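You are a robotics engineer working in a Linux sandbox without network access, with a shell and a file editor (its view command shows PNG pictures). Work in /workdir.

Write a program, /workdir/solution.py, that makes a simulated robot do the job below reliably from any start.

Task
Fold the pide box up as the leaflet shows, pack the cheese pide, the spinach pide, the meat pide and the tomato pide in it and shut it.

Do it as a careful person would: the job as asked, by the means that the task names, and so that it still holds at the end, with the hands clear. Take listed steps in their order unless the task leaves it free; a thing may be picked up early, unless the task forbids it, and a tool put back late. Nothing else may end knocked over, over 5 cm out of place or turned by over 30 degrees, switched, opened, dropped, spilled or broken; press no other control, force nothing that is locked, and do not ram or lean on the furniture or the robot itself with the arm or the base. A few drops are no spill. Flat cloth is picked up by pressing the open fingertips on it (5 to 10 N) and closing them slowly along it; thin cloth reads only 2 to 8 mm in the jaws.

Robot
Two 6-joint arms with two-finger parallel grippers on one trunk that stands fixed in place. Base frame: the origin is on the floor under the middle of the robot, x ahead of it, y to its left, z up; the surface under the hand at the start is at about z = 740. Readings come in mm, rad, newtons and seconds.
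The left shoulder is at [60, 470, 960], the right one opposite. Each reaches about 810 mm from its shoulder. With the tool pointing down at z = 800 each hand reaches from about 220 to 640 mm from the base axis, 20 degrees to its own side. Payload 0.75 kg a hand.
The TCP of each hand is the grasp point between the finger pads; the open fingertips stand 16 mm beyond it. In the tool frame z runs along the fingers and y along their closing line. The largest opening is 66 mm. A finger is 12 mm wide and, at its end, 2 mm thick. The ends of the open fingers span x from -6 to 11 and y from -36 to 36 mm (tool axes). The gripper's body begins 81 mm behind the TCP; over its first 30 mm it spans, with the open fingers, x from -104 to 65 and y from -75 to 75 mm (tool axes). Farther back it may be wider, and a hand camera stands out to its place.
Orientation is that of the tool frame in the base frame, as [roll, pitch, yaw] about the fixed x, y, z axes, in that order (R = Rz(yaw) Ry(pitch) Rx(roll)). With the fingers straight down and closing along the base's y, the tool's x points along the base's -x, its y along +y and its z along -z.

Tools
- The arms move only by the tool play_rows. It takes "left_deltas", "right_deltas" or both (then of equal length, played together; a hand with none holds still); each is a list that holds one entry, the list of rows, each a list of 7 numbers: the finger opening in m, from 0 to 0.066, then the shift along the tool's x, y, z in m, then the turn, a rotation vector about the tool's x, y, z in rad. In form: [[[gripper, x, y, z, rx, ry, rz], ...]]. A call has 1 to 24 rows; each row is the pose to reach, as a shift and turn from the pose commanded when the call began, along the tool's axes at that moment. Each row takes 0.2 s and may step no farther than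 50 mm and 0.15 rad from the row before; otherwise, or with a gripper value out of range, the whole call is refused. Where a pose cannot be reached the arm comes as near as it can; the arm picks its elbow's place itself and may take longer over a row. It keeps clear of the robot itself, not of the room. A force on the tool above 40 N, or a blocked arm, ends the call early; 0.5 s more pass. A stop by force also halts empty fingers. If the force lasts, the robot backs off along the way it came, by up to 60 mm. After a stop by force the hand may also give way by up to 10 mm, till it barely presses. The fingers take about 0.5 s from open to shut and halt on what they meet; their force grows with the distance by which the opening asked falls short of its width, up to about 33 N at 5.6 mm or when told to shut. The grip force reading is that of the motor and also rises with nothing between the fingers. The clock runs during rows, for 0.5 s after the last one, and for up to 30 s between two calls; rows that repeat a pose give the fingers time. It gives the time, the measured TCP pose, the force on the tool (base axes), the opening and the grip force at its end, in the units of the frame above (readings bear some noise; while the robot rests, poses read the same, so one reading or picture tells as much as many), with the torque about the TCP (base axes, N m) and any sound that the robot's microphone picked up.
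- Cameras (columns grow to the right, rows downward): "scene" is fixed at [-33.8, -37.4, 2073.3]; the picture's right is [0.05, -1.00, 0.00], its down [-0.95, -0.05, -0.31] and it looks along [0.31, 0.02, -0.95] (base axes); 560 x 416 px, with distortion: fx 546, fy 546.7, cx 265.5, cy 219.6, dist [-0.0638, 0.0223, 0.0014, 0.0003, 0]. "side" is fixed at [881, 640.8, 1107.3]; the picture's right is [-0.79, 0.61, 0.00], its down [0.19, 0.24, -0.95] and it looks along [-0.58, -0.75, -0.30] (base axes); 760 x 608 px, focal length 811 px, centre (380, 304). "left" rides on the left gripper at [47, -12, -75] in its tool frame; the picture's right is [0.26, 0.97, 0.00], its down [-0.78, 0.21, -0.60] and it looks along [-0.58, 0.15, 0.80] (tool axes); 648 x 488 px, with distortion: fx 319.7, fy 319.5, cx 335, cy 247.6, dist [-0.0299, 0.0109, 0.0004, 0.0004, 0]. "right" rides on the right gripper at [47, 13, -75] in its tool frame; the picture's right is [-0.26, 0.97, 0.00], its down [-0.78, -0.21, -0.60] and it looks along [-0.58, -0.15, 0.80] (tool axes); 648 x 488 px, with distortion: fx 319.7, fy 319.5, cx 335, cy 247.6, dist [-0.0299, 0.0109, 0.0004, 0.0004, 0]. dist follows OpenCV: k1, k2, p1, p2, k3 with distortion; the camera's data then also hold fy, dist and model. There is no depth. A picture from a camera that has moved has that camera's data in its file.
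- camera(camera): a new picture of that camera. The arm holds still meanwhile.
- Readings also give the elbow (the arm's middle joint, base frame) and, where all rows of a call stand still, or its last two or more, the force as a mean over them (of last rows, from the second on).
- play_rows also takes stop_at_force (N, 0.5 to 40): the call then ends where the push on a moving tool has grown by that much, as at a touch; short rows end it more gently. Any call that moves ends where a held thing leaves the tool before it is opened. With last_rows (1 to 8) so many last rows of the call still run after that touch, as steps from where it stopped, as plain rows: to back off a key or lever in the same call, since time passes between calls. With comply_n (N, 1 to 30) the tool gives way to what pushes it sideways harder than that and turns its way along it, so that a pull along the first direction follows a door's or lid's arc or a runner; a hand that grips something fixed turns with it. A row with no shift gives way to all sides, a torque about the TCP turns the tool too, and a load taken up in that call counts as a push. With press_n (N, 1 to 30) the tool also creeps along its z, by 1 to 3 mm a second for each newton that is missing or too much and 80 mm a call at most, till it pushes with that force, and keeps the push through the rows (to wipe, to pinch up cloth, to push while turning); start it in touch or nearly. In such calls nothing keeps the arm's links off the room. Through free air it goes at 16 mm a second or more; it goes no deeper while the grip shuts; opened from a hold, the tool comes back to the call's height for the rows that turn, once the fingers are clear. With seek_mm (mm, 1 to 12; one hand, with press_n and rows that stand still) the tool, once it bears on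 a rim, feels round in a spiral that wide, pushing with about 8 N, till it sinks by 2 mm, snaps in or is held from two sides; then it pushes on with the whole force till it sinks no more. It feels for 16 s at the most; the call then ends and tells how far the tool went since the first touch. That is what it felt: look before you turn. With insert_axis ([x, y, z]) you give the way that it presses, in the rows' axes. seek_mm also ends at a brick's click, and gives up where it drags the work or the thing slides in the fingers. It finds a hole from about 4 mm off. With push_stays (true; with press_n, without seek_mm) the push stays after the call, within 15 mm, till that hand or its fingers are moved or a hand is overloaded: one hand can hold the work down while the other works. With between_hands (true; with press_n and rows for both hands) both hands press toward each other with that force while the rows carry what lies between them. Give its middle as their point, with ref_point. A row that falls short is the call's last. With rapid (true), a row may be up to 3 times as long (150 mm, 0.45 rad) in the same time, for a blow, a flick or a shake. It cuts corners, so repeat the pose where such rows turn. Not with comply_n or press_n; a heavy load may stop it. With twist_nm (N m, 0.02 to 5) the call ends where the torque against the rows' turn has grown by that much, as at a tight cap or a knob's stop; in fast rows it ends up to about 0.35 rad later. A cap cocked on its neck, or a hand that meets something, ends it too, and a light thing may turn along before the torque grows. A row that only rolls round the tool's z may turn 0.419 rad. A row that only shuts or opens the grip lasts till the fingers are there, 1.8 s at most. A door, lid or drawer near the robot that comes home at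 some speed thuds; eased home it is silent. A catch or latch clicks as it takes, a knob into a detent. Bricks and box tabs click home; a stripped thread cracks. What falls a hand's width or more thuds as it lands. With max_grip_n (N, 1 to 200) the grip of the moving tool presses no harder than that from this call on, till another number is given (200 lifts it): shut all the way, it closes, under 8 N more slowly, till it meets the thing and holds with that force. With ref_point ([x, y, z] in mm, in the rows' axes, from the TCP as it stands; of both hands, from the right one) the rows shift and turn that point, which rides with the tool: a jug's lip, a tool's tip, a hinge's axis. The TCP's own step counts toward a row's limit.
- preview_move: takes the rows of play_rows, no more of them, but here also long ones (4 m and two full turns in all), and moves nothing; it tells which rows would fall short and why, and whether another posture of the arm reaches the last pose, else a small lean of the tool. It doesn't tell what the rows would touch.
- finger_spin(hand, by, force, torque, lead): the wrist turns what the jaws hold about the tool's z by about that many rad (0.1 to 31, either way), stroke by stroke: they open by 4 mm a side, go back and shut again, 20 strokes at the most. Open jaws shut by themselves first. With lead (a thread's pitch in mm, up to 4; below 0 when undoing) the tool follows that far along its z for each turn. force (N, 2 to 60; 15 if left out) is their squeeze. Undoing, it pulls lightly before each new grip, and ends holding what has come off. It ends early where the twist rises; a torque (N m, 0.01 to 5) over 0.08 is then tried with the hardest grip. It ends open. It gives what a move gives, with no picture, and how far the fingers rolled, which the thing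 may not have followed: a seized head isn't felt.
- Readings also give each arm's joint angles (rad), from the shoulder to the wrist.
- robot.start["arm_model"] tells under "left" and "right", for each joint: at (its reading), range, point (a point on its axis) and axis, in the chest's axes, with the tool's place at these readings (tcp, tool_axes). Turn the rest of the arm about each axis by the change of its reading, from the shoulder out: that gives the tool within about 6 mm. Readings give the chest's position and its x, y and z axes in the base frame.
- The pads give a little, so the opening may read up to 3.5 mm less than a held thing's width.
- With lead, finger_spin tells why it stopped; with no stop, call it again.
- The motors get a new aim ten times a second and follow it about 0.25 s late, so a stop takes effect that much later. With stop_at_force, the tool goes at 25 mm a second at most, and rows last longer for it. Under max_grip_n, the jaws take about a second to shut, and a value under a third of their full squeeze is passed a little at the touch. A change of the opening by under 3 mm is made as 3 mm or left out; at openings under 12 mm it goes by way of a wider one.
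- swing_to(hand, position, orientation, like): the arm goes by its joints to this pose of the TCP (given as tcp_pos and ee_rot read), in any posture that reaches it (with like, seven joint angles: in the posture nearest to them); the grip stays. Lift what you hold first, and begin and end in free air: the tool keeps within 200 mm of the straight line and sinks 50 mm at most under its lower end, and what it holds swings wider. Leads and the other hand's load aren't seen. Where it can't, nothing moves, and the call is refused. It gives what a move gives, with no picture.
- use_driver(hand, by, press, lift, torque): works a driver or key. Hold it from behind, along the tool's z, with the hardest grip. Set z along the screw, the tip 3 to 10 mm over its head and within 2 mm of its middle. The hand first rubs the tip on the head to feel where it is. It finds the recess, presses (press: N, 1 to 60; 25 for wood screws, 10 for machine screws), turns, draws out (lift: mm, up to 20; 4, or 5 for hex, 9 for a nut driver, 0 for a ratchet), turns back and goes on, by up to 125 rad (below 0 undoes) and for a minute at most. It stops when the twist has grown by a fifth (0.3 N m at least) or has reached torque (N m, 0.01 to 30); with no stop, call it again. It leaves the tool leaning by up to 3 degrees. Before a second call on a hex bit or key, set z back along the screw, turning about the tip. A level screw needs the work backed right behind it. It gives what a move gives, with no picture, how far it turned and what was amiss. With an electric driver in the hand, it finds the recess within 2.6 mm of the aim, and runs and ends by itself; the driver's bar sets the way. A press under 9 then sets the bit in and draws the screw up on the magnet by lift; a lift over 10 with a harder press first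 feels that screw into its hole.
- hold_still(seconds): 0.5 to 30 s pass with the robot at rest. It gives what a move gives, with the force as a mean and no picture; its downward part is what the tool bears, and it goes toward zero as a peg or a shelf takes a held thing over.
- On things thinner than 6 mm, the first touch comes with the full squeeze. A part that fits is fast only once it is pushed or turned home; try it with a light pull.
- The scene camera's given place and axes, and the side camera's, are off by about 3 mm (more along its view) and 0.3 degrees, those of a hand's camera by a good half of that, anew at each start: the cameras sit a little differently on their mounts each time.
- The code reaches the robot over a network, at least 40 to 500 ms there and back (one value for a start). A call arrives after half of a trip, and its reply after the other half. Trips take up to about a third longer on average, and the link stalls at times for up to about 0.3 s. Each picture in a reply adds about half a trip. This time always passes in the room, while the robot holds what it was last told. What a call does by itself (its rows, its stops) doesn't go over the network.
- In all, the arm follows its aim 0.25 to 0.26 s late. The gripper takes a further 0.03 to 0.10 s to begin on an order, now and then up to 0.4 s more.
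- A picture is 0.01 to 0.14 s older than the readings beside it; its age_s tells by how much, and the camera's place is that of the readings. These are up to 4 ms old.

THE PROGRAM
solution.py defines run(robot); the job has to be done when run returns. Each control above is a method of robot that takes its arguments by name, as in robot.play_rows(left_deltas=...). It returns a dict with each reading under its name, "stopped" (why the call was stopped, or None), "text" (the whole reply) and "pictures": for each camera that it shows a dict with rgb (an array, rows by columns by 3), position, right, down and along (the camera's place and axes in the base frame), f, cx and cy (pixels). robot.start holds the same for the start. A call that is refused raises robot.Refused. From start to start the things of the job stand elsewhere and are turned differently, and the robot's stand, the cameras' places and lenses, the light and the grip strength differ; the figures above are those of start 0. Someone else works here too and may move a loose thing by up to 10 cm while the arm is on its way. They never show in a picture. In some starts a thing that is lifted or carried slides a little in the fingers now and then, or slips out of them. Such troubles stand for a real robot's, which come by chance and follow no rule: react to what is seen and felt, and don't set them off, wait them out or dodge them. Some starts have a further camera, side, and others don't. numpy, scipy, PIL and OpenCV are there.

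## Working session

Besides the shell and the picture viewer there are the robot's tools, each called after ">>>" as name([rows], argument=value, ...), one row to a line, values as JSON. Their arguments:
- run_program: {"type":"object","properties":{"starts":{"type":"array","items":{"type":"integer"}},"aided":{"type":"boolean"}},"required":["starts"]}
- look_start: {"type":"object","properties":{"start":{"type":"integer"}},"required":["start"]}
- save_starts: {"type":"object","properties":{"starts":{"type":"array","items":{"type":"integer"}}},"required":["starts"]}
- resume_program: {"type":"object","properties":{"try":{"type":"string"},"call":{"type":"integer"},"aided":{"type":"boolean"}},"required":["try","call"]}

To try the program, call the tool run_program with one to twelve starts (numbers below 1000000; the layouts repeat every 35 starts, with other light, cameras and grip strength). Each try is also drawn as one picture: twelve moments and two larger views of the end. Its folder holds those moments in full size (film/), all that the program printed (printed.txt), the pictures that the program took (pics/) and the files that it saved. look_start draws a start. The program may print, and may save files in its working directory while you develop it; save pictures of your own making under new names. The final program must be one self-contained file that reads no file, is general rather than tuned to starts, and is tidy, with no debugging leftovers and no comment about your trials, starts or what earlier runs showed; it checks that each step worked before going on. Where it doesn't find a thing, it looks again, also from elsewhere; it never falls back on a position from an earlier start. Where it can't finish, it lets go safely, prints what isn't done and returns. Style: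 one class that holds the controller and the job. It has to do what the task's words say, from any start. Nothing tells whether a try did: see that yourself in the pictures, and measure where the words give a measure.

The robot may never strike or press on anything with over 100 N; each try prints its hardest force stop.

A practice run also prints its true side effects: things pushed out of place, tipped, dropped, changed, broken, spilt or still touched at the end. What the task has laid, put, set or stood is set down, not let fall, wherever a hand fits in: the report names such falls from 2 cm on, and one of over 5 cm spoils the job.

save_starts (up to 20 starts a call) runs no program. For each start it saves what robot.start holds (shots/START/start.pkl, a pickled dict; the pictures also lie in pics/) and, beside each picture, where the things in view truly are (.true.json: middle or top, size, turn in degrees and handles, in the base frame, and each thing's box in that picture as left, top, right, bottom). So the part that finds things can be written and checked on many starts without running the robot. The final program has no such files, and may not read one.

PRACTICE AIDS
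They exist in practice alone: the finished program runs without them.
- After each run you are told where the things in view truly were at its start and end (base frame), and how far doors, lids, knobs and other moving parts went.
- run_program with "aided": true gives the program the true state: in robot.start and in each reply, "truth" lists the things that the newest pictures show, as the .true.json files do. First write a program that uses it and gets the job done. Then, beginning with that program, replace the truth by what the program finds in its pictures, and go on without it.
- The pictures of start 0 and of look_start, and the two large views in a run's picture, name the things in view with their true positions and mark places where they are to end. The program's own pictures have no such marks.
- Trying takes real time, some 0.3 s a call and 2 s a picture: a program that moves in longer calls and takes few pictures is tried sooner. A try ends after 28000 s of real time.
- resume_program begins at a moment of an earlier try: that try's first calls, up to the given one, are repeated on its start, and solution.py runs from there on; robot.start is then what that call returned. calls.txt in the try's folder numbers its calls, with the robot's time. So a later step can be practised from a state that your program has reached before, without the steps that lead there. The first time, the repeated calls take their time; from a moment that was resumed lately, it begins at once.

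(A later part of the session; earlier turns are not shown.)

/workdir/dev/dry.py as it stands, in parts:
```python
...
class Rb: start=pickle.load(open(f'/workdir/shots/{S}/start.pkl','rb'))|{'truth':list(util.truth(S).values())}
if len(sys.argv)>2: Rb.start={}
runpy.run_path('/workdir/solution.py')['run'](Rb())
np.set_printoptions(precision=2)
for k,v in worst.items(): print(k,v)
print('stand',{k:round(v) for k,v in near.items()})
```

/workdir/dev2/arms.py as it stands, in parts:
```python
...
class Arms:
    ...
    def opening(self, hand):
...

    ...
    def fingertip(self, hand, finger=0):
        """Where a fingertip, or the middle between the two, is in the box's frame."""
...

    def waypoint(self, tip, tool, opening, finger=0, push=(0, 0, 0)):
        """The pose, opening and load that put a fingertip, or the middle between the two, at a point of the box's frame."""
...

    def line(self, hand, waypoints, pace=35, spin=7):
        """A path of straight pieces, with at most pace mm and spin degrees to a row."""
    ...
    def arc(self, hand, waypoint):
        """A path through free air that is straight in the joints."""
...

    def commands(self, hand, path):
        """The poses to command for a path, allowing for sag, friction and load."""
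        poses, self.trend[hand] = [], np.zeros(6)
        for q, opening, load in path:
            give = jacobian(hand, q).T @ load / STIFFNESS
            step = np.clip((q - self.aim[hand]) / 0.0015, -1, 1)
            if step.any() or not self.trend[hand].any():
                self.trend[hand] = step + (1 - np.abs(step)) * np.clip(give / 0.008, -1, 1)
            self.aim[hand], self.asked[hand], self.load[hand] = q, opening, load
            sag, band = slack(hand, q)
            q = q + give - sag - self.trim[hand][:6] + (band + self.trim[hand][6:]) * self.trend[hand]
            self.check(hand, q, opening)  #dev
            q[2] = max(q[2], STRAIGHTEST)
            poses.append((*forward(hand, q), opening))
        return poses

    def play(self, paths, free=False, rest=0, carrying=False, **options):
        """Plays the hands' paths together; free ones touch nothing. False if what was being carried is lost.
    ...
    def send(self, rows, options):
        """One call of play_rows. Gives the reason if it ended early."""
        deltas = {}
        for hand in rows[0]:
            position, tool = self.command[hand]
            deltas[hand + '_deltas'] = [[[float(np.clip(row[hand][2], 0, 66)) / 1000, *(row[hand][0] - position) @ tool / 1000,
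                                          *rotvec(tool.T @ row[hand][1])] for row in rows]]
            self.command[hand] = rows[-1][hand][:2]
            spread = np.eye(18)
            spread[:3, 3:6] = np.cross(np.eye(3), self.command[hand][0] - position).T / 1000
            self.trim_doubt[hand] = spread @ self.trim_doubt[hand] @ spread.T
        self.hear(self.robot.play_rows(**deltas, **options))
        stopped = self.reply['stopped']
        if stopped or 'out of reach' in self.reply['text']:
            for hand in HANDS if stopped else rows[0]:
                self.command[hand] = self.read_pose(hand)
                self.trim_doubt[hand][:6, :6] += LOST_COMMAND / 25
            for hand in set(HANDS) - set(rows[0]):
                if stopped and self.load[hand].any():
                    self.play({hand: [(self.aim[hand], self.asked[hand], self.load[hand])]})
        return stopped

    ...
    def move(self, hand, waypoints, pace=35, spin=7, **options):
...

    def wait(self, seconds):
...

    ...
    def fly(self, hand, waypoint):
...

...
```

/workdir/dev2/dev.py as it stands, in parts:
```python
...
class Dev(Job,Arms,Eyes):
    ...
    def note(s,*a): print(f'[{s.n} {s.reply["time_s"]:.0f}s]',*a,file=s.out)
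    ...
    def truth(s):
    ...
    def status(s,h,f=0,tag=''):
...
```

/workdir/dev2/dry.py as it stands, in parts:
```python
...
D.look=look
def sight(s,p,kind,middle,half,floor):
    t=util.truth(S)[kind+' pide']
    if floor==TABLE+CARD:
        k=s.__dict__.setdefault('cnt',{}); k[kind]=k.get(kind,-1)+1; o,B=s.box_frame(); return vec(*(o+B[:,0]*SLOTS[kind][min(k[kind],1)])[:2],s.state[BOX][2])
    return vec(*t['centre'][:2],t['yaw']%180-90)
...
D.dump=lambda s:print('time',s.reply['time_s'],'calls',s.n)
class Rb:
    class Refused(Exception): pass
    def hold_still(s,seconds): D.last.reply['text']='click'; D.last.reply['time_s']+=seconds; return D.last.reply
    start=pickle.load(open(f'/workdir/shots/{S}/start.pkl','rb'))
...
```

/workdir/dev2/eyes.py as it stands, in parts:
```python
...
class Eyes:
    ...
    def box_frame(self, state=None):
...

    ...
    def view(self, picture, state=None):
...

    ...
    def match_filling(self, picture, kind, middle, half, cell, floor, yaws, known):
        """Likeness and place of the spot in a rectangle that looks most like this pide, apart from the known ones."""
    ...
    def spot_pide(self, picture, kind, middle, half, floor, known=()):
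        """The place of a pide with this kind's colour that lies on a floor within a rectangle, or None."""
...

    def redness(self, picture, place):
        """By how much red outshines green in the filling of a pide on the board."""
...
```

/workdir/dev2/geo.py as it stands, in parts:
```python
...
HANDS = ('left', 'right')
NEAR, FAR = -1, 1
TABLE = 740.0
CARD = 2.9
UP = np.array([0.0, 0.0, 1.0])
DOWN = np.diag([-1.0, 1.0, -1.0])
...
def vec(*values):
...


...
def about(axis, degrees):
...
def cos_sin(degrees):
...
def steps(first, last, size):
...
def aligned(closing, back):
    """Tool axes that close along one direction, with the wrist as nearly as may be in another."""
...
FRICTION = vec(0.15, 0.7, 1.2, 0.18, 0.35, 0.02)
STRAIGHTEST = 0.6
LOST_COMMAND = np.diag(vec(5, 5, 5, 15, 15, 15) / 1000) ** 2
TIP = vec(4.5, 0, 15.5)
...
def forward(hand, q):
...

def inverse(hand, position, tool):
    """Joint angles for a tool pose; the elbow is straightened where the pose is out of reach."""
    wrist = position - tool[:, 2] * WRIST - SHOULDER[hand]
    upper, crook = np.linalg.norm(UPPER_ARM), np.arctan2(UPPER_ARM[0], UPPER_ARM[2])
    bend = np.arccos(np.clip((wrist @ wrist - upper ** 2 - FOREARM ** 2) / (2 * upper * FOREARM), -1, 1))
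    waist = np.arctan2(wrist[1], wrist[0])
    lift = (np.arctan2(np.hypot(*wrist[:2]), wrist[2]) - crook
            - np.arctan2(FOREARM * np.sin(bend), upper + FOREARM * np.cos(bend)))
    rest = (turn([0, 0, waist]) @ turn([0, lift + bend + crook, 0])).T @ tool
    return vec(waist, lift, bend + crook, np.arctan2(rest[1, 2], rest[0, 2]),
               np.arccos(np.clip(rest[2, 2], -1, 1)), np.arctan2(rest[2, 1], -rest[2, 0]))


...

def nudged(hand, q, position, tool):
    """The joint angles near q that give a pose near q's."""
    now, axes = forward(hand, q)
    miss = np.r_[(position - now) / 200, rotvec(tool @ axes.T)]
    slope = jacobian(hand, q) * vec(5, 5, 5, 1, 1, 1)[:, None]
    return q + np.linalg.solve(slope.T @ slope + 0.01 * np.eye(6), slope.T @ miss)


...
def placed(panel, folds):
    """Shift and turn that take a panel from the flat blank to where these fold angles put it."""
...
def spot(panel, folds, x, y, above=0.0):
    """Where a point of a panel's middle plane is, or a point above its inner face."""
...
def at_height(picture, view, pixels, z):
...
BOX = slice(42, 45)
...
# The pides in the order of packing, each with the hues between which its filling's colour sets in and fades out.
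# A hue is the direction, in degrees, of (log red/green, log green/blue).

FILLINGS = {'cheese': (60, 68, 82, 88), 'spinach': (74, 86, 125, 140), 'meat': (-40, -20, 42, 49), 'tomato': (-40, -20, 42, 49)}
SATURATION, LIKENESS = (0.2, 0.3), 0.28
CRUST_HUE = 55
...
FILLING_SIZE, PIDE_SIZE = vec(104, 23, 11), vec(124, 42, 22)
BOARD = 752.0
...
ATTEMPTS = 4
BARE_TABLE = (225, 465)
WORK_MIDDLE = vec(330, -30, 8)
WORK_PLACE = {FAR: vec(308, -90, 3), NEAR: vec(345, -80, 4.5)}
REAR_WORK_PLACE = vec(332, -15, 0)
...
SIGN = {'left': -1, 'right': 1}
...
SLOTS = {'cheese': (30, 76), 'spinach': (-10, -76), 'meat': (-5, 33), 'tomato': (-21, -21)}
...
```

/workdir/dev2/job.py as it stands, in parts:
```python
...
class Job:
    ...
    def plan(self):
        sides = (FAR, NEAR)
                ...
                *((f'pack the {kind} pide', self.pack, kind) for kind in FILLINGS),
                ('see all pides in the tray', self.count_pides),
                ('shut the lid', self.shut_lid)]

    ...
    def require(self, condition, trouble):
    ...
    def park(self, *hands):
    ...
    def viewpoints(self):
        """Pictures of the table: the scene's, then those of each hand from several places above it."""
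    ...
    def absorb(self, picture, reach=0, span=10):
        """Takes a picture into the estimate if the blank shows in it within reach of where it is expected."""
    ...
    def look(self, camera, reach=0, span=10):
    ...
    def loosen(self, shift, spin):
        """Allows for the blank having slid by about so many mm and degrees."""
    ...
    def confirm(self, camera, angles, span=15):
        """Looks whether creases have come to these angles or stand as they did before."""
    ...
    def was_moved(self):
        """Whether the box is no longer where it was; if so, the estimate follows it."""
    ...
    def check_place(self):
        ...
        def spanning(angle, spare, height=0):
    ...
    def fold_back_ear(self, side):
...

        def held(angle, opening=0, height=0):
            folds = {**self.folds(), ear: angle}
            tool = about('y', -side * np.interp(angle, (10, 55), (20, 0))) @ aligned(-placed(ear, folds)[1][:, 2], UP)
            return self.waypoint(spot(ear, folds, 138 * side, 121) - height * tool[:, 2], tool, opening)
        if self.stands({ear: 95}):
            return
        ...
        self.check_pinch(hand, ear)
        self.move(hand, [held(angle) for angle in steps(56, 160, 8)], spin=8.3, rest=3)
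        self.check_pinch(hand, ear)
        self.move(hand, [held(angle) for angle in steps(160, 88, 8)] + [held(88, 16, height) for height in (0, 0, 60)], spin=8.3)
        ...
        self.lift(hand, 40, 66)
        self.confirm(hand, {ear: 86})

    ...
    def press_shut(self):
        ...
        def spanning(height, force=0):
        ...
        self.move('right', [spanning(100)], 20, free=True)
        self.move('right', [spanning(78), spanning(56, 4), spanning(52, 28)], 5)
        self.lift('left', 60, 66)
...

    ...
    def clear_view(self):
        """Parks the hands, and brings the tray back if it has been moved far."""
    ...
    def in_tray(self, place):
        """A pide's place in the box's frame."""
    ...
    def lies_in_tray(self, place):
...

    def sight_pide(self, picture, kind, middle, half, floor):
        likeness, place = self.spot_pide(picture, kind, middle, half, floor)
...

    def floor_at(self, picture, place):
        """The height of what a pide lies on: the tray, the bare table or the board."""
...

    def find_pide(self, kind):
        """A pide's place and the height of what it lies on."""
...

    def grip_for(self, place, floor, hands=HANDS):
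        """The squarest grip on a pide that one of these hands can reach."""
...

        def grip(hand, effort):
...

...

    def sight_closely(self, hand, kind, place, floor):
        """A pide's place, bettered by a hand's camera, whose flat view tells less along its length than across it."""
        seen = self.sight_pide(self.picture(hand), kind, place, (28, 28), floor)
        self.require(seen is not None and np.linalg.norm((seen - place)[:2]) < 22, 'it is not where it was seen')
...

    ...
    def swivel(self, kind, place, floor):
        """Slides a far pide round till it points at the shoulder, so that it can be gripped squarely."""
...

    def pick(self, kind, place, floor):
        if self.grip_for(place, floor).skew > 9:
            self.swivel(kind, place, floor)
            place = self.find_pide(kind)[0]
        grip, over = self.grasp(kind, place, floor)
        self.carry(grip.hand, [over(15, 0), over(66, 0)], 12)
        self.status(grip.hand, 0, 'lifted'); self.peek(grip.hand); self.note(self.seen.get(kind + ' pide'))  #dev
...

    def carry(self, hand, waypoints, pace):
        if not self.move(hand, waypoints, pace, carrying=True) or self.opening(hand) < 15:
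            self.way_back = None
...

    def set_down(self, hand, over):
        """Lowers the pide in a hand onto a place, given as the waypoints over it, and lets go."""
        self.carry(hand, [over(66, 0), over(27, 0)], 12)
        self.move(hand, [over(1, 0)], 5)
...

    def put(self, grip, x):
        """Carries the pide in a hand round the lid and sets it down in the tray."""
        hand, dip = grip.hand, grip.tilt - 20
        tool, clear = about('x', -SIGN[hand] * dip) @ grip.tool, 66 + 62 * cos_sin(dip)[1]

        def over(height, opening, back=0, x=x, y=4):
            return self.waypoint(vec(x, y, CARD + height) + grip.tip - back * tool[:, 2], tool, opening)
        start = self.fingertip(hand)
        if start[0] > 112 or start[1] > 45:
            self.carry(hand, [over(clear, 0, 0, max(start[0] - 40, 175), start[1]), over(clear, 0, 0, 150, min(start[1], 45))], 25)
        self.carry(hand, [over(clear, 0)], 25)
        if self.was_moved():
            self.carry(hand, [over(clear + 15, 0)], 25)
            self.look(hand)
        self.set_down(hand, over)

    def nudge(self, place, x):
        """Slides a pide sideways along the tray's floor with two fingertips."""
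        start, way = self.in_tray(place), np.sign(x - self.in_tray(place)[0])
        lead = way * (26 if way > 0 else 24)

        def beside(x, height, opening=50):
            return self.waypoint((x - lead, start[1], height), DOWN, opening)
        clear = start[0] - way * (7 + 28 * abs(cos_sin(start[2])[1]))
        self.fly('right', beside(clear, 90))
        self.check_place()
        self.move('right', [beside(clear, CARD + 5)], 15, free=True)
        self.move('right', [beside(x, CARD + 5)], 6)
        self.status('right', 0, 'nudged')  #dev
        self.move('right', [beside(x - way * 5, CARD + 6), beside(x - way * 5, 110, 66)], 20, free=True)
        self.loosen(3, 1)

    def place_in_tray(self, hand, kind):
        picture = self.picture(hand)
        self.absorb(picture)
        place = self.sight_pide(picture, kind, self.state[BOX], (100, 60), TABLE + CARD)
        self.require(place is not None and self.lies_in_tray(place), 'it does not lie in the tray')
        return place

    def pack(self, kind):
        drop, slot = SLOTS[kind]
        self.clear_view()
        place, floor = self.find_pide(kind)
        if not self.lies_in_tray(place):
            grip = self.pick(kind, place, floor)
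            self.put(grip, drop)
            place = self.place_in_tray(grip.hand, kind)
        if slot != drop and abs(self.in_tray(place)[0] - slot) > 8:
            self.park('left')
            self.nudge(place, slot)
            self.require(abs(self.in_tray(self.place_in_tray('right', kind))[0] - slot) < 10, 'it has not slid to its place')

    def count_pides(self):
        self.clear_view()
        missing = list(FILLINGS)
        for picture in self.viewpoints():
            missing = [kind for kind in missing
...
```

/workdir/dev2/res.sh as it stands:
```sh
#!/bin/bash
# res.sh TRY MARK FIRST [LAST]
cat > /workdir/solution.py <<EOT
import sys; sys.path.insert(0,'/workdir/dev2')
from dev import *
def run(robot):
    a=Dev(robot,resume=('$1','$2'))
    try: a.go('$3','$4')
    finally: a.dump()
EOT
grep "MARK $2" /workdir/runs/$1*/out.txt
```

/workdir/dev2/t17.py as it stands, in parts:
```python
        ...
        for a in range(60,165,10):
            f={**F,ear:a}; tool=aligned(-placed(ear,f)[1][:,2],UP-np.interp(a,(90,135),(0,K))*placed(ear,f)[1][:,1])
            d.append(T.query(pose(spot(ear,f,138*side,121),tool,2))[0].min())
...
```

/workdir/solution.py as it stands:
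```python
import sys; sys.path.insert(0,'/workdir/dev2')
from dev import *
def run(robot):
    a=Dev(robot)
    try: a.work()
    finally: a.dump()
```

```bash
cd /workdir/dev2; python - <<'E'
import re
def sub(s,a,b,n=1):
    assert s.count(a)>=1,a
    return s.replace(a,b) if n==0 else s.replace(a,b,n)
s=open('geo.py').read()
s=sub(s,"SATURATION, LIKENESS = (0.2, 0.3), 0.28","SATURATION, LIKENESS = (0.22, 0.32), 0.31")
s=sub(s,'''def inverse(hand, position, tool):
    """Joint angles for a tool pose; the elbow is straightened where the pose is out of reach."""''','''def inverse(hand, position, tool, straightest=0.0):
    """Joint angles for a tool pose, or for the nearest one that does not straighten the elbow too far."""''')
s=sub(s,"    waist = np.arctan2(wrist[1], wrist[0])\n","    bend, waist = max(bend, straightest - crook), np.arctan2(wrist[1], wrist[0])\n")
s=sub(s,"# A hue is the direction, in degrees, of (log red/green, log green/blue).","# A hue is the direction, in degrees, of (log red/green, log green/blue). Under glare it does not tell meat from tomato.")
s=sub(s,"STRAIGHTEST = 0.6\n","STRAIGHTEST = 0.62\n")
s=sub(s,"BARE_TABLE = (225, 465)\n","BARE_TABLE = (225, 465)\nWITHIN_REACH = ((500, 0), (280, 500))\n")
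open('geo.py','w').write(s)

s=open('arms.py').read()
s=sub(s,"""            q[2] = max(q[2], STRAIGHTEST)
""","""            if q[2] < STRAIGHTEST:
                q = inverse(hand, *forward(hand, q), STRAIGHTEST)
""")
s=sub(s,"""            for hand in HANDS if stopped else rows[0]:
""","""            self.note('   RESET', stopped or self.reply['text'][:300])  #dev
            for hand in HANDS if stopped else rows[0]:
""")
open('arms.py','w').write(s)

s=open('job.py').read()
s=sub(s,"""                ('see all pides in the tray', self.count_pides),
""","")
s=sub(s,"""            tool = about('y', -side * np.interp(angle, (10, 55), (20, 0))) @ aligned(-placed(ear, folds)[1][:, 2], UP)
""","""            _, along, across = placed(ear, folds)[1].T
            tool = (about('y', -side * np.interp(angle, (10, 55), (20, 0)))
                    @ aligned(-across, UP - np.interp(angle, (90, 135), (0, 0.2)) * along))
""")
s=sub(s,"""steps(56, 160, 8)], spin=8.3, rest=3)
""","""steps(56, 160, 8)], spin=8.3)
        self.wait(8)
""")
s=sub(s,"self.confirm(hand, {ear: 86})","self.confirm(hand, {ear: 89})")
s=sub(s,"spanning(52, 28)","spanning(52, 19)")
a=s.index("    def sight_pide(self"); b=s.index("    def floor_at")
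s=s[:a]+s[b:]
a=s.index("    def find_pide("); b=s.index("    def grip_for")
s=s[:a]+'''    def find_pide(self, kind, packed):
        """A pide's place and the height of what it lies on. The meat pide is the duller of the two red ones."""
        for picture in self.viewpoints():
            places = []
            for _ in range(2 if kind == 'meat' else 1):
                places.append(self.spot_pide(picture, kind, *WITHIN_REACH, BOARD, packed + places))
                if places[-1] is None:
                    break
            else:
                place = min(places, key=lambda place: self.redness(picture, place))
                floor = self.floor_at(picture, place)
                return vec(*at_height(picture, self.view(picture), self.pixel_of(picture, place), floor + FILLING_SIZE[2])[0, :2], place[2]), floor
        raise RuntimeError('it is not in sight')

'''+s[b:]
s=sub(s,"""                return vec(*at_height(picture, self.view(picture), self.pixel_of(picture, place), floor + FILLING_SIZE[2])[0, :2], place[2]), floor
""","""                return self.match_filling(picture, kind, place, (20, 20), 1, floor, [place[2]], packed)[1], floor
""")
s=sub(s,"seen = self.sight_pide(self.picture(hand), kind","seen = self.spot_pide(self.picture(hand), kind")
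s=sub(s,"""    def pick(self, kind, place, floor):
        if self.grip_for(place, floor).skew > 9:
            self.swivel(kind, place, floor)
            place = self.find_pide(kind)[0]
""","""    def pick(self, kind, packed):
        place, floor = self.find_pide(kind, packed)
        if self.grip_for(place, floor).skew > 9:
            self.swivel(kind, place, floor)
            place = self.find_pide(kind, packed)[0]
""")
s=sub(s,"self.carry(grip.hand, [over(15, 0), over(66, 0)], 12)","self.carry(grip.hand, self.line(grip.hand, [over(15, 0), over(66, 0)], 12))")
s=sub(s,"""    def carry(self, hand, waypoints, pace):
        if not self.move(hand, waypoints, pace, carrying=True) or self.opening(hand) < 15:""","""    def carry(self, hand, path):
        if not self.play({hand: path}, free=True, carrying=True) or self.opening(hand) < 15:""")
s=sub(s,"self.carry(hand, [over(66, 0), over(27, 0)], 12)","self.carry(hand, self.line(hand, [over(66, 0), over(27, 0)], 12))")
a=s.index("        hand, dip = grip.hand, grip.tilt - 20"); b=s.index("    def nudge")
s=s[:a]+'''        hand, dip = grip.hand, grip.tilt - 20
        tool, clear = about('x', -SIGN[hand] * dip) @ grip.tool, 66 + 62 * cos_sin(dip)[1]

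        def over(height, opening, back=0):
            return self.waypoint(vec(x, 4, CARD + height) + grip.tip - back * tool[:, 2], tool, opening)

        def passing(x, y):
            return self.waypoint(vec(x, y, CARD + 72) + grip.tip, grip.tool, 0)
        start = self.fingertip(hand)
        if start[0] > 112 or start[1] > 45:
            self.carry(hand, self.arc(hand, passing(175, start[1])))
            self.carry(hand, self.line(hand, [passing(160, min(start[1], 45))], 25))
        self.carry(hand, self.line(hand, [over(clear, 0)], 25))
        if self.was_moved():
            self.carry(hand, self.line(hand, [over(clear + 15, 0)], 25))
            self.look(hand)
        self.set_down(hand, over)

'''+s[b:]
a=s.index("    def nudge")
s=s[:a]+'''    def nudge(self, place, x):
        """Slides a pide along the tray's floor toward a side wall with two fingertips."""
        start, way = self.in_tray(place), np.sign(x)
        lead = way * (26 if way > 0 else 24)

        def beside(x, height, opening=50):
            return self.waypoint((x - lead, start[1], height), DOWN, opening)
        clear = start[0] - way * (7 + 28 * abs(cos_sin(start[2])[1]))
        self.fly('right', beside(clear, 90))
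        self.check_place()
        self.move('right', [beside(clear, CARD + 5)], 15, free=True)
        self.move('right', [beside(x, CARD + 5)], 6)
        self.status('right', 0, 'nudged')  #dev
        self.move('right', [beside(x - way * 5, CARD + 6), beside(x - way * 5, 110, 66)], 20, free=True)
        self.loosen(3, 1)

    def survey_tray(self):
        """The places of the pides that lie properly in the tray."""
        self.fly('right', self.waypoint((-70, 0, 150), DOWN, 66))
        self.check_place()
        picture, seen, contents = self.picture('right'), [], {}
        self.require(self.absorb(picture), 'the tray does not show')
        for kind in FILLINGS:
            place = self.spot_pide(picture, kind, self.state[BOX], (100, 50), TABLE + CARD, seen)
            if place is not None:
                seen.append(place)
                if self.lies_in_tray(place):
                    contents['meat' if kind == 'tomato' and 'meat' not in contents else kind] = place
        return contents

    def tidy_tray(self):
        """Makes room for the next pide, and gives the places of those that are in."""
        contents = self.survey_tray()
        for kind in list(contents)[-2:]:
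            slot = SLOTS[kind][1]

            def astray(limit):
                return kind not in contents or (slot - self.in_tray(contents[kind])[0]) * np.sign(slot) > limit
            if len(contents) < len(FILLINGS) and kind in contents and astray(9):
                self.nudge(contents[kind], slot)
                contents = self.survey_tray()
                self.require(not astray(9), f'the {kind} pide has not slid to its place')
        return contents

    def pack(self, kind):
        self.clear_view()
        packed = self.tidy_tray()
        if kind not in packed:
            self.park('right')
            self.put(self.pick(kind, list(packed.values())), SLOTS[kind][0])
            self.park('left')
            self.require(kind in self.tidy_tray(), 'it does not lie in the tray')
'''
s=sub(s,"""        for kind in list(contents)[-2:]:
            slot = SLOTS[kind][1]

            def astray(limit):
                return kind not in contents or (slot - self.in_tray(contents[kind])[0]) * np.sign(slot) > limit
            if len(contents) < len(FILLINGS) and kind in contents and astray(9):
                self.nudge(contents[kind], slot)
                contents = self.survey_tray()
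                self.require(not astray(9), f'the {kind} pide has not slid to its place')
        return contents
""","""
        def astray(kind):
            slot = SLOTS[kind][1]
            return kind in contents and (slot - self.in_tray(contents[kind])[0]) * np.sign(slot) > 9
        for kind in list(contents)[-2:]:
            if len(contents) < len(FILLINGS) and astray(kind):
                self.nudge(contents[kind], SLOTS[kind][1])
                contents = self.survey_tray()
                self.require(not astray(kind), f'the {kind} pide has not slid to its place')
        return contents
""")
open('job.py','w').write(s)

s=open('dry.py').read()
a=s.index("def sight(s"); b=s.index("D.dump=")
s=s[:a]+'''def sight(s,p,kind,middle,half,floor,known=()):
    t=util.truth(S)[kind+' pide']; k=s.__dict__.setdefault('cnt',{})
    if floor==TABLE+CARD:
        if kind not in k: return None
        k[kind]+=1; o,B=s.box_frame(); return vec(*(o+B[:,0]*SLOTS[kind][min(k[kind],1)])[:2],s.state[BOX][2])
    if half==(28,28): k[kind]=-1
    return vec(*t['centre'][:2],t['yaw']%180-90)
D.spot_pide=sight; D.match_filling=lambda s,p,k,place,*a:(1,place); D.floor_at=lambda *a:BOARD; D.pides=lambda *a:None; D.redness=lambda *a:1
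'''+s[b:]
open('dry.py','w').write(s)
E
for S in 14 11 29; do python dry.py $S 2>&1 | grep -v grip | tail -12; done
```

```text
[96 247s]    CHECK left hands 12 line [25, 34, 381, 444]
[111 292s]    CHECK left stand 9 line [25, 34, 471]
[113 298s]    CHECK left stand 8 line [25, 34, 474]
[115 310s]    CHECK left stand 8 line [25, 34, 477]
[146 390s]    CHECK left reach 0.57 line [25, 34, 525, 557]
[147 394s]    CHECK left reach 0.58 line [25, 34, 525, 559, 516]
[147 394s]    CHECK left joints [-0.68, 0.91, 0.39, 0.02, 2.1, 0.73] line [25, 34, 525, 559, 516]
[148 396s]    CHECK left reach 0.42 line [25, 34, 527, 571]
[218 573s]    CHECK left reach 0.72 line [25, 34, 886, 800, 805]
The box is folded, packed and shut.
time 784.4999999999992 calls 305
[96 245s]    CHECK left hands 12 line [25, 34, 381, 444]
[111 290s]    CHECK left stand 9 line [25, 34, 471]
[113 296s]    CHECK left stand 8 line [25, 34, 474]
[115 308s]    CHECK left stand 8 line [25, 34, 477]
[146 388s]    CHECK left reach 0.57 line [25, 34, 525, 557]
[147 392s]    CHECK left reach 0.58 line [25, 34, 525, 559, 516]
[147 392s]    CHECK left joints [-0.68, 0.91, 0.39, 0.02, 2.1, 0.73] line [25, 34, 525, 559, 516]
[148 394s]    CHECK left reach 0.42 line [25, 34, 527, 571]
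[186 497s]    CHECK left reach 0.65 line [25, 34, 886, 830, 805]
The box is folded, packed and shut.
time 734.6999999999994 calls 285
[111 291s]    CHECK left stand 9 line [25, 34, 471]
[113 297s]    CHECK left stand 8 line [25, 34, 474]
[115 308s]    CHECK left stand 8 line [25, 34, 477]
[146 389s]    CHECK left reach 0.57 line [25, 34, 525, 557]
[147 393s]    CHECK left reach 0.58 line [25, 34, 525, 559, 516]
[147 393s]    CHECK left joints [-0.68, 0.91, 0.39, 0.02, 2.1, 0.73] line [25, 34, 525, 559, 516]
[148 395s]    CHECK left reach 0.42 line [25, 34, 527, 571]
[205 544s]    CHECK left reach 0.72 line [25, 34, 886, 799, 766]
[208 549s]    CHECK left reach 0.72 line [25, 34, 886, 800, 805]
[266 679s]    CHECK right reach 0.72 line [25, 34, 886, 800, 805]
The box is folded, packed and shut.
time 760.2999999999994 calls 295
```

```bash
cd /workdir/dev2; sed -i 's/np.interp(angle, (90, 135), (0, 0.2))/np.interp(angle, (112, 144), (0, 0.2))/' job.py; sed -i 's/np.interp(a,(90,135)/np.interp(a,(112,144)/' t17.py; python t17.py | head -1 | cut -c1-150; python dry.py 14 | grep -E "stand|hands"; grep -h CHECK ../runs/077*/out.txt | sed -E 's/.*CHECK //; s/line \[26, 35, /L/' | grep -v reach | sort | uniq -c | sort -rn | head -20
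```

```text
20 0.2 [(27, 120, array([-1.2 ,  0.56,  1.75,  0.  ,  0.63,  0.02])), (40, 130, array([-0.79,  0.93,  1.03, -0.2 ,  1.11, -1.93]))] [-0.79  0.93  1.03
[96 247s]    CHECK left hands 12 line [25, 34, 381, 444]
[111 293s]    CHECK left stand 9 line [25, 34, 471]
[113 299s]    CHECK left stand 10 line [25, 34, 474]
[115 311s]    CHECK left stand 8 line [25, 34, 477]
      2 left stand 9 L523, 547]
      2 left stand 7 L470]
      2 left hands 15 L382, 445]
      2 left hands 14 L382, 445]
      1 right joints [0.54, 1.26, 0.2, 0.25, 1.55, -0.99] L859, 823, 802]
      1 right hands 8 L355, 174, 211]
      1 right hands 13 L473]
      1 left stand 9 L523, 548]
      1 left stand 9 L470]
      1 left stand 9 L370]
      1 left stand 8 L523, 547]
      1 left stand 4 L523, 547]
      1 left stand 10 L523, 548]
      1 left stand 10 L470]
      1 left stand 10 L370]
      1 left stand 10 L356, 225]
      1 left stand 10 L356, 224]
      1 left stand 1 L523, 547]
      1 left joints [-0.9, -0.07, 2.48, -0.7, 0.59, 2.91] L523, 547]
      1 left joints [-0.63, 1.25, 0.2, -0.36, 1.54, 0.85] L859, 823, 802]
```

```bash
cd /workdir/dev2; grep -B3 -A3 -E "left stand [14] " ../runs/077*/out.txt | sed -E 's/.*077_//; s/  +/ /g' | cut -c1-210
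```

```text
start14/out.txt-[252 514s] MARK fold the far wing 252
start14/out.txt-[255 527s] see left ok 93/0 tip [-123.5 234.4 180.8] moved [ 0.6 -0.7 1. ] box [330.7 -9.8 1.8] err [ 4.9 -0.6 1.4] FW90 WT87 IW90 BW42 LID-2 FLAP20 ns90 nfe89 nbe84 fs91 ffe89 fbe86 fw94 | true
start14/out.txt-[255 527s] CHECK left joints [-0.9, -0.07, 2.48, -0.7, 0.59, 2.91] line [26, 35, 523, 547]
start14/out.txt:[255 527s] CHECK left stand 1 line [26, 35, 523, 547]
start14/out.txt-[256 529s] CHECK left stand 10 line [26, 35, 523, 548]
start14/out.txt-[257 532s] pinches near wing left tip [-136.6 162.7 158.9] err [-0.6 -0.1 1.7] rot [-0. -0.2 -0.1] F [0.3 0.4 0. ] gap 6.8
start14/out.txt-[260 542s] pinches near wing left tip [-84.5 177.5 152.7] err [ 3.5 1.2 -0.3] rot [-0.3 -0.6 -0.8] F [-1. 3.1 -1.6] gap 2.2
--
start15/out.txt-[263 563s] see scene ok 280/0 box [333.5 -10.7 1.3] err [0.2 1.4 0.3] FW90 WT86 IW90 BW39 LID2 FLAP22 ns90 nfe89 nbe81 fs91 ffe88 fbe85 fw76 | true FW89 WT84 IW95 BW41 ns89 nbe85 fs89 ffe90 fbe8
start15/out.txt-[263 563s] MARK fold the far wing 263
start15/out.txt-[266 576s] see left ok 105/1 tip [-124. 236.8 177. ] moved [1.5 1.2 0.2] box [333.7 -11.2 1.6] err [0.1 0.9 0.6] FW90 WT86 IW90 BW41 LID-2 FLAP22 ns90 nfe89 nbe80 fs91 ffe88 fbe85 fw75 | true FW
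start15/out.txt:[266 576s] CHECK left stand 4 line [26, 35, 523, 547]
start15/out.txt-[267 578s] CHECK left stand 9 line [26, 35, 523, 548]
start15/out.txt-[268 581s] pinches near wing left tip [-134.4 163.4 155.7] err [ 1.5 0.2 -1.1] rot [ 0.1 -0.4 -0. ] F [ 1.2 -0.4 1.2] gap 6.7
start15/out.txt-[271 592s] pinches near wing left tip [-86.4 177.5 150.7] err [ 1.7 1. -1.9] rot [ 0.2 -0.1 -0.8] F [-3.1 3.7 1.8] gap 2.2
```

```bash
cd /workdir/dev2; cat > t19.py <<'E'
from geo import *
np.set_printoptions(precision=1,suppress=True)
side=NEAR; wing='near wing'
def pts(g): 
    w=max(52,42+g/2)
    return {'big':[[x,y,z] for x in (-104,-55) for y in (-22,22) for z in (-98,-135)],'small':[[x,y,z] for x in (45,65) for y in (-24,24) for z in (-76,-95)],'rail':[[x,y,z] for x in (-30,14) for y in (-w,w) for z in (-70,-105)],'fin':[[5,y*(g/2+40),-45] for y in (-1,1)]}
for slope in (36,40,44):
  for swung,drop in ((-10,5),(-20,5),(-10,3)):
    def folds(raised):
        flex=np.clip((raised-slope)/5,0,6); return {'back wall':raised-.75*flex,'lid':flex}
    axes=placed(wing,folds(64))[1]; c,s=cos_sin(swung); tool=aligned(-side*axes[:,2],axes@vec(side*s,c,0))
    tip=spot(wing,folds(slope-drop),135*side,280,-CARD/2)+20*tool[:,2]
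    P=vec(332,-15,740)+tip-tool@(TIP+vec(0,side*33,0))
    out={}
    for k,v in pts(66).items():
        G=np.array(v)@tool.T+P; d=np.hypot(np.clip(G[:,0]-178,0,None),np.clip(G[:,2]-838,0,None)); out[k]=(round(d.min()),G[d.argmin()].round().tolist())
    print(slope,swung,drop,out,inverse('left',P,tool).round(2))
E
python t19.py | cut -c1-220
```

```text
36 -10 5 {'big': (99, [155.0, 271.0, 937.0]), 'small': (95, [249.0, 256.0, 901.0]), 'rail': (48, [174.0, 306.0, 886.0]), 'fin': (34, [205.0, 291.0, 859.0])} [-0.8 -0.   2.5 -0.8  0.6  3. ]
36 -20 5 {'big': (105, [173.0, 273.0, 943.0]), 'small': (98, [260.0, 252.0, 892.0]), 'rail': (52, [187.0, 307.0, 889.0]), 'fin': (39, [211.0, 290.0, 858.0])} [-0.8  0.1  2.4 -0.8  0.8  3. ]
36 -10 3 {'big': (105, [155.0, 267.0, 943.0]), 'small': (99, [249.0, 253.0, 907.0]), 'rail': (54, [174.0, 302.0, 892.0]), 'fin': (38, [205.0, 288.0, 865.0])} [-0.8 -0.   2.5 -0.7  0.6  2.9]
40 -10 5 {'big': (111, [155.0, 264.0, 949.0]), 'small': (103, [249.0, 249.0, 912.0]), 'rail': (60, [174.0, 299.0, 898.0]), 'fin': (42, [205.0, 284.0, 870.0])} [-0.8 -0.   2.4 -0.7  0.7  2.9]
40 -20 5 {'big': (116, [173.0, 266.0, 954.0]), 'small': (104, [260.0, 245.0, 903.0]), 'rail': (63, [187.0, 300.0, 900.0]), 'fin': (45, [211.0, 283.0, 869.0])} [-0.8  0.1  2.4 -0.8  0.9  3. ]
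40 -10 3 {'big': (116, [155.0, 260.0, 954.0]), 'small': (107, [249.0, 245.0, 918.0]), 'rail': (65, [174.0, 295.0, 903.0]), 'fin': (46, [205.0, 280.0, 876.0])} [-0.9 -0.   2.4 -0.7  0.7  2.9]
44 -10 5 {'big': (121, [155.0, 256.0, 959.0]), 'small': (111, [249.0, 241.0, 923.0]), 'rail': (70, [174.0, 291.0, 908.0]), 'fin': (51, [205.0, 276.0, 881.0])} [-0.9 -0.1  2.4 -0.7  0.7  2.8]
44 -20 5 {'big': (127, [173.0, 259.0, 965.0]), 'small': (112, [260.0, 237.0, 914.0]), 'rail': (73, [187.0, 292.0, 911.0]), 'fin': (53, [211.0, 275.0, 879.0])} [-0.8  0.   2.3 -0.7  0.9  3. ]
44 -10 3 {'big': (127, [155.0, 252.0, 965.0]), 'small': (115, [249.0, 237.0, 928.0]), 'rail': (75, [174.0, 286.0, 913.0]), 'fin': (55, [205.0, 272.0, 886.0])} [-0.9 -0.1  2.4 -0.7  0.7  2.8]
```

```bash
cd /workdir/dev2; cat >> dry.py <<'E'
E
python - <<'E'
import re
s=open('dry.py').read()
if 'RANGE' not in s:
    s=s.replace("class Rb:","""RANGE={}; chk=D.check
def check(s,h,q,g): RANGE.setdefault((h,s.nowname),[]).append(s.aim[h].copy()); chk(s,h,q,g)
D.check=check
class Rb:""")
    s+="""
if len(sys.argv)>2:
    for (h,n),Q in RANGE.items():
        Q=np.array(Q); print(h,n[:24].ljust(24),*(f'q{i+1} {Q[:,i].min():.2f}..{Q[:,i].max():.2f}' for i in range(1,6)))
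"""
open('dry.py','w').write(s)
E
python dry.py 14 r | grep -E "^(left|right)"
```

```text
left calibrate the hands      q2 0.08..0.41 q3 1.80..2.19 q4 -1.20..-0.03 q5 0.37..1.30 q6 -0.83..1.04
right calibrate the hands      q2 0.21..0.59 q3 1.48..1.95 q4 0.08..0.89 q5 0.32..1.43 q6 -0.76..1.00
left fold the far side and it q2 0.24..0.76 q3 1.59..2.19 q4 -1.13..-0.38 q5 0.33..0.65 q6 -0.84..0.76
right fold the far side and it q2 0.28..1.03 q3 1.04..2.24 q4 -2.07..1.12 q5 0.37..1.57 q6 -1.01..1.87
left fold the near side and i q2 0.38..0.92 q3 1.25..1.90 q4 -0.59..-0.38 q5 0.48..0.70 q6 -0.78..-0.38
right fold the near side and i q2 0.27..0.82 q3 1.52..2.39 q4 -0.10..1.18 q5 0.45..1.60 q6 -0.63..2.25
left fold and lock the front  q2 0.22..0.97 q3 1.33..1.86 q4 -2.60..-0.31 q5 0.31..0.81 q6 -0.70..1.27
right fold and lock the front  q2 0.29..1.01 q3 0.90..2.09 q4 -0.51..1.60 q5 0.62..1.88 q6 -1.05..1.01
right fold the far back ear    q2 0.43..0.67 q3 1.53..1.70 q4 -0.05..0.00 q5 0.87..1.11 q6 0.70..0.90
left fold the far back ear    q2 0.25..0.94 q3 1.00..1.83 q4 -0.24..0.39 q5 0.74..1.35 q6 -1.93..0.47
left fold the near back ear   q2 0.42..0.69 q3 1.13..1.78 q4 -0.34..0.09 q5 0.63..1.34 q6 -2.40..0.02
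left raise the lid            q2 -0.14..0.70 q3 1.06..2.38 q4 -1.24..0.47 q5 0.50..1.40 q6 -1.14..0.96
right raise the lid            q2 0.54..0.74 q3 1.48..1.53 q4 0.00..0.31 q5 0.64..1.12 q6 0.73..0.90
left fold the far wing        q2 -0.05..0.95 q3 0.29..2.05 q4 -1.07..0.90 q5 0.69..2.16 q6 -0.62..0.97
left fold the near wing       q2 -0.47..0.48 q3 1.59..2.61 q4 -1.43..0.26 q5 0.57..1.62 q6 -0.43..2.82
left fold the flap            q2 -0.43..0.64 q3 1.52..2.47 q4 -0.86..0.45 q5 0.86..1.70 q6 -1.06..0.79
right fold the flap            q2 0.57..0.74 q3 1.49..1.53 q4 0.24..0.31 q5 0.64..0.84 q6 0.73..0.81
left pack the cheese pide     q2 -0.48..1.11 q3 0.79..2.16 q4 -0.71..0.10 q5 0.73..1.54 q6 -0.73..1.71
right pack the cheese pide     q2 -0.42..0.98 q3 0.92..2.26 q4 -0.00..0.22 q5 0.88..1.39 q6 0.32..1.14
left pack the spinach pide    q2 -0.48..1.15 q3 0.73..2.16 q4 -0.60..0.33 q5 0.42..1.46 q6 -0.14..1.33
right pack the spinach pide    q2 -0.42..0.92 q3 1.06..2.26 q4 -0.00..0.00 q5 0.99..1.31 q6 0.32..1.14
left pack the meat pide       q2 -0.48..-0.48 q3 2.16..2.16 q4 0.00..0.00 q5 1.46..1.46 q6 -0.14..-0.14
right pack the meat pide       q2 -0.42..1.15 q3 0.73..2.26 q4 -0.20..0.64 q5 0.42..1.31 q6 -1.34..1.14
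left pack the tomato pide     q2 -0.48..-0.48 q3 2.16..2.16 q4 0.00..0.00 q5 1.46..1.46 q6 -0.14..-0.14
right pack the tomato pide     q2 -0.42..1.07 q3 0.86..2.26 q4 0.00..0.67 q5 0.58..1.31 q6 -1.68..1.14
left shut the lid             q2 -0.48..0.55 q3 1.80..2.39 q4 -1.72..0.00 q5 0.49..1.46 q6 -0.38..1.13
right shut the lid             q2 -0.42..0.55 q3 1.37..2.26 q4 0.00..1.83 q5 0.48..1.31 q6 -1.02..1.06
```

```bash
cd /workdir/dev2; python - <<'E'
def sub(s,a,b):
    assert s.count(a)==1,a
    return s.replace(a,b)
s=open('geo.py').read()
s=sub(s,"np.arccos(np.clip(rest[2, 2], -1, 1)), np.arctan2(rest[2, 1], -rest[2, 0]))","np.arccos(np.clip(rest[2, 2], -1, 1)), (np.arctan2(rest[2, 1], -rest[2, 0]) + 2.9) % (2 * np.pi) - 2.9)")
s=sub(s,"STRAIGHTEST = 0.62\n","STRAIGHTEST, JOINT_LIMITS = 0.62, vec(3.02, 1.21, 3.05, 3.02, 2.18, 3.02)\n")
open('geo.py','w').write(s)
s=open('arms.py').read()
s=sub(s,"poses.append((*forward(hand, q), opening))","poses.append((*forward(hand, np.clip(q, -JOINT_LIMITS, JOINT_LIMITS)), opening))")
open('arms.py','w').write(s)
E
python dry.py 14 | tail -2; ./res.sh 077_start14 'pack the spinach' 'pack the meat' 
```

```text
The box is folded, packed and shut.
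time 786.4999999999993 calls 305
[358 724s] MARK pack the spinach pide 358
```

>>> resume_program(try="077_start14", call=358, aided=true)

```text
start 14: the program ran to its end; ended at 1038 s after 154 calls; force stops 0; side effects: none; picture: runs/078_start14/film.png
truly, at the start (base frame, mm): pide box middle [364.0, -15.0, 741.0], turned 22.0 degrees; cheese pide middle [626.0, 228.0, 763.0], turned -88.0 degrees; pide box inside top [363.0, -13.0, 743.0], turned 22.0 degrees; spinach pide middle [625.0, 74.0, 762.0], turned -93.0 degrees; meat pide middle [623.0, -80.0, 762.0], turned -89.0 degrees; tomato pide middle [622.0, -234.0, 763.0], turned -94.0 degrees; mosaic lamp shade middle [470.0, 650.0, 799.0], turned -90.0 degrees; brass shade ring middle [400.0, 770.0, 747.0], turned -90.0 degrees; pide box inner wall middle [426.0, -168.0, 741.0], turned to -0.0 degrees (shut 90.0, open 0.0); pide box wall top middle [416.0, -143.0, 741.0], turned to -0.0 degrees (shut 90.0, open 0.0); pide box left front ear middle [280.0, -170.0, 741.0], turned to -0.0 degrees (shut 90.0, open 0.0); pide box front wall middle [405.0, -117.0, 741.0], turned to -0.0 degrees (shut 90.0, open 0.0); pide box left side middle [238.0, -66.0, 741.0], turned to 0.0 degrees (shut 90.0, open 0.0); brass lamp foot middle [420.0, 950.0, 808.0], turned -90.0 degrees; pide box right front ear middle [532.0, -68.0, 741.0], turned to -0.0 degrees (shut 90.0, open 0.0); pide box right side middle [490.0, 36.0, 741.0], turned to 0.0 degrees (shut 90.0, open 0.0)
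truly, at the end (base frame, mm): pide box middle [326.0, -45.0, 741.0], turned -3.0 degrees; cheese pide middle [400.0, -47.0, 754.0], turned -96.0 degrees; pide box inside top [326.0, -43.0, 743.0], turned -3.0 degrees; spinach pide middle [248.0, -35.0, 753.0], turned -92.0 degrees; meat pide middle [321.0, -40.0, 753.0], turned -94.0 degrees; tomato pide middle [622.0, -234.0, 763.0], turned -94.0 degrees; pide box wall top middle [322.0, -128.0, 790.0], turned to 87.3 degrees (shut 90.0, open 0.0); pide box front wall middle [322.0, -131.0, 766.0], turned to 89.4 degrees (shut 90.0, open 0.0); pide box left front ear middle [239.0, -124.0, 766.0], turned to 89.6 degrees (shut 90.0, open 0.0); pide box inner wall middle [322.0, -124.0, 766.0], turned to 91.9 degrees (shut 90.0, open 0.0); mosaic lamp shade middle [470.0, 650.0, 799.0], turned -90.0 degrees; pide box right front ear middle [404.0, -132.0, 766.0], turned to 89.6 degrees (shut 90.0, open 0.0); pide box lid flap middle [328.0, -2.0, 939.0], turned to 55.2 degrees (shut 90.0, open 0.0); pide box left side middle [214.0, -39.0, 766.0], turned to 89.1 degrees (shut 90.0, open 0.0); pide box lid middle [330.0, 44.0, 857.0], turned to 56.6 degrees (shut 90.0, open 0.0); pide box left lid wing middle [221.0, 30.0, 854.0], turned to 86.5 degrees (shut 90.0, open 0.0)
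truly, parts that move: pide box inner wall turns from 90 (shut) to 0 (open) degrees: -0 at the start, -0 to 125.9 on the way, 91.9 at the end; pide box wall top turns from 90 (shut) to 0 (open) degrees: -0 at the start, -0 to 89.8 on the way, 87.3 at the end; pide box left front ear turns from 90 (shut) to 0 (open) degrees: -0 at the start, -22.3 to 158.4 on the way, 89.6 at the end; pide box front wall turns from 90 (shut) to 0 (open) degrees: -0 at the start, -0.2 to 91.9 on the way, 89.4 at the end; pide box left side turns from 90 (shut) to 0 (open) degrees: 0 at the start, -0.2 to 143.6 on the way, 89.1 at the end; pide box right front ear turns from 90 (shut) to 0 (open) degrees: -0 at the start, -22.5 to 152 on the way, 89.6 at the end; pide box right side turns from 90 (shut) to 0 (open) degrees: 0 at the start, 0 to 143.6 on the way, 90.2 at the end; pide box lid turns from 90 (shut) to 0 (open) degrees: -0 at the start, -0.2 to 91.3 on the way, 56.6 at the end
Could not shut the lid: the flap has not gone in
Could not shut the lid: it has sprung open
Could not shut the lid: the flap has not gone in
Could not shut the lid: a wing has caught on a wall
Not done: shut the lid
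```

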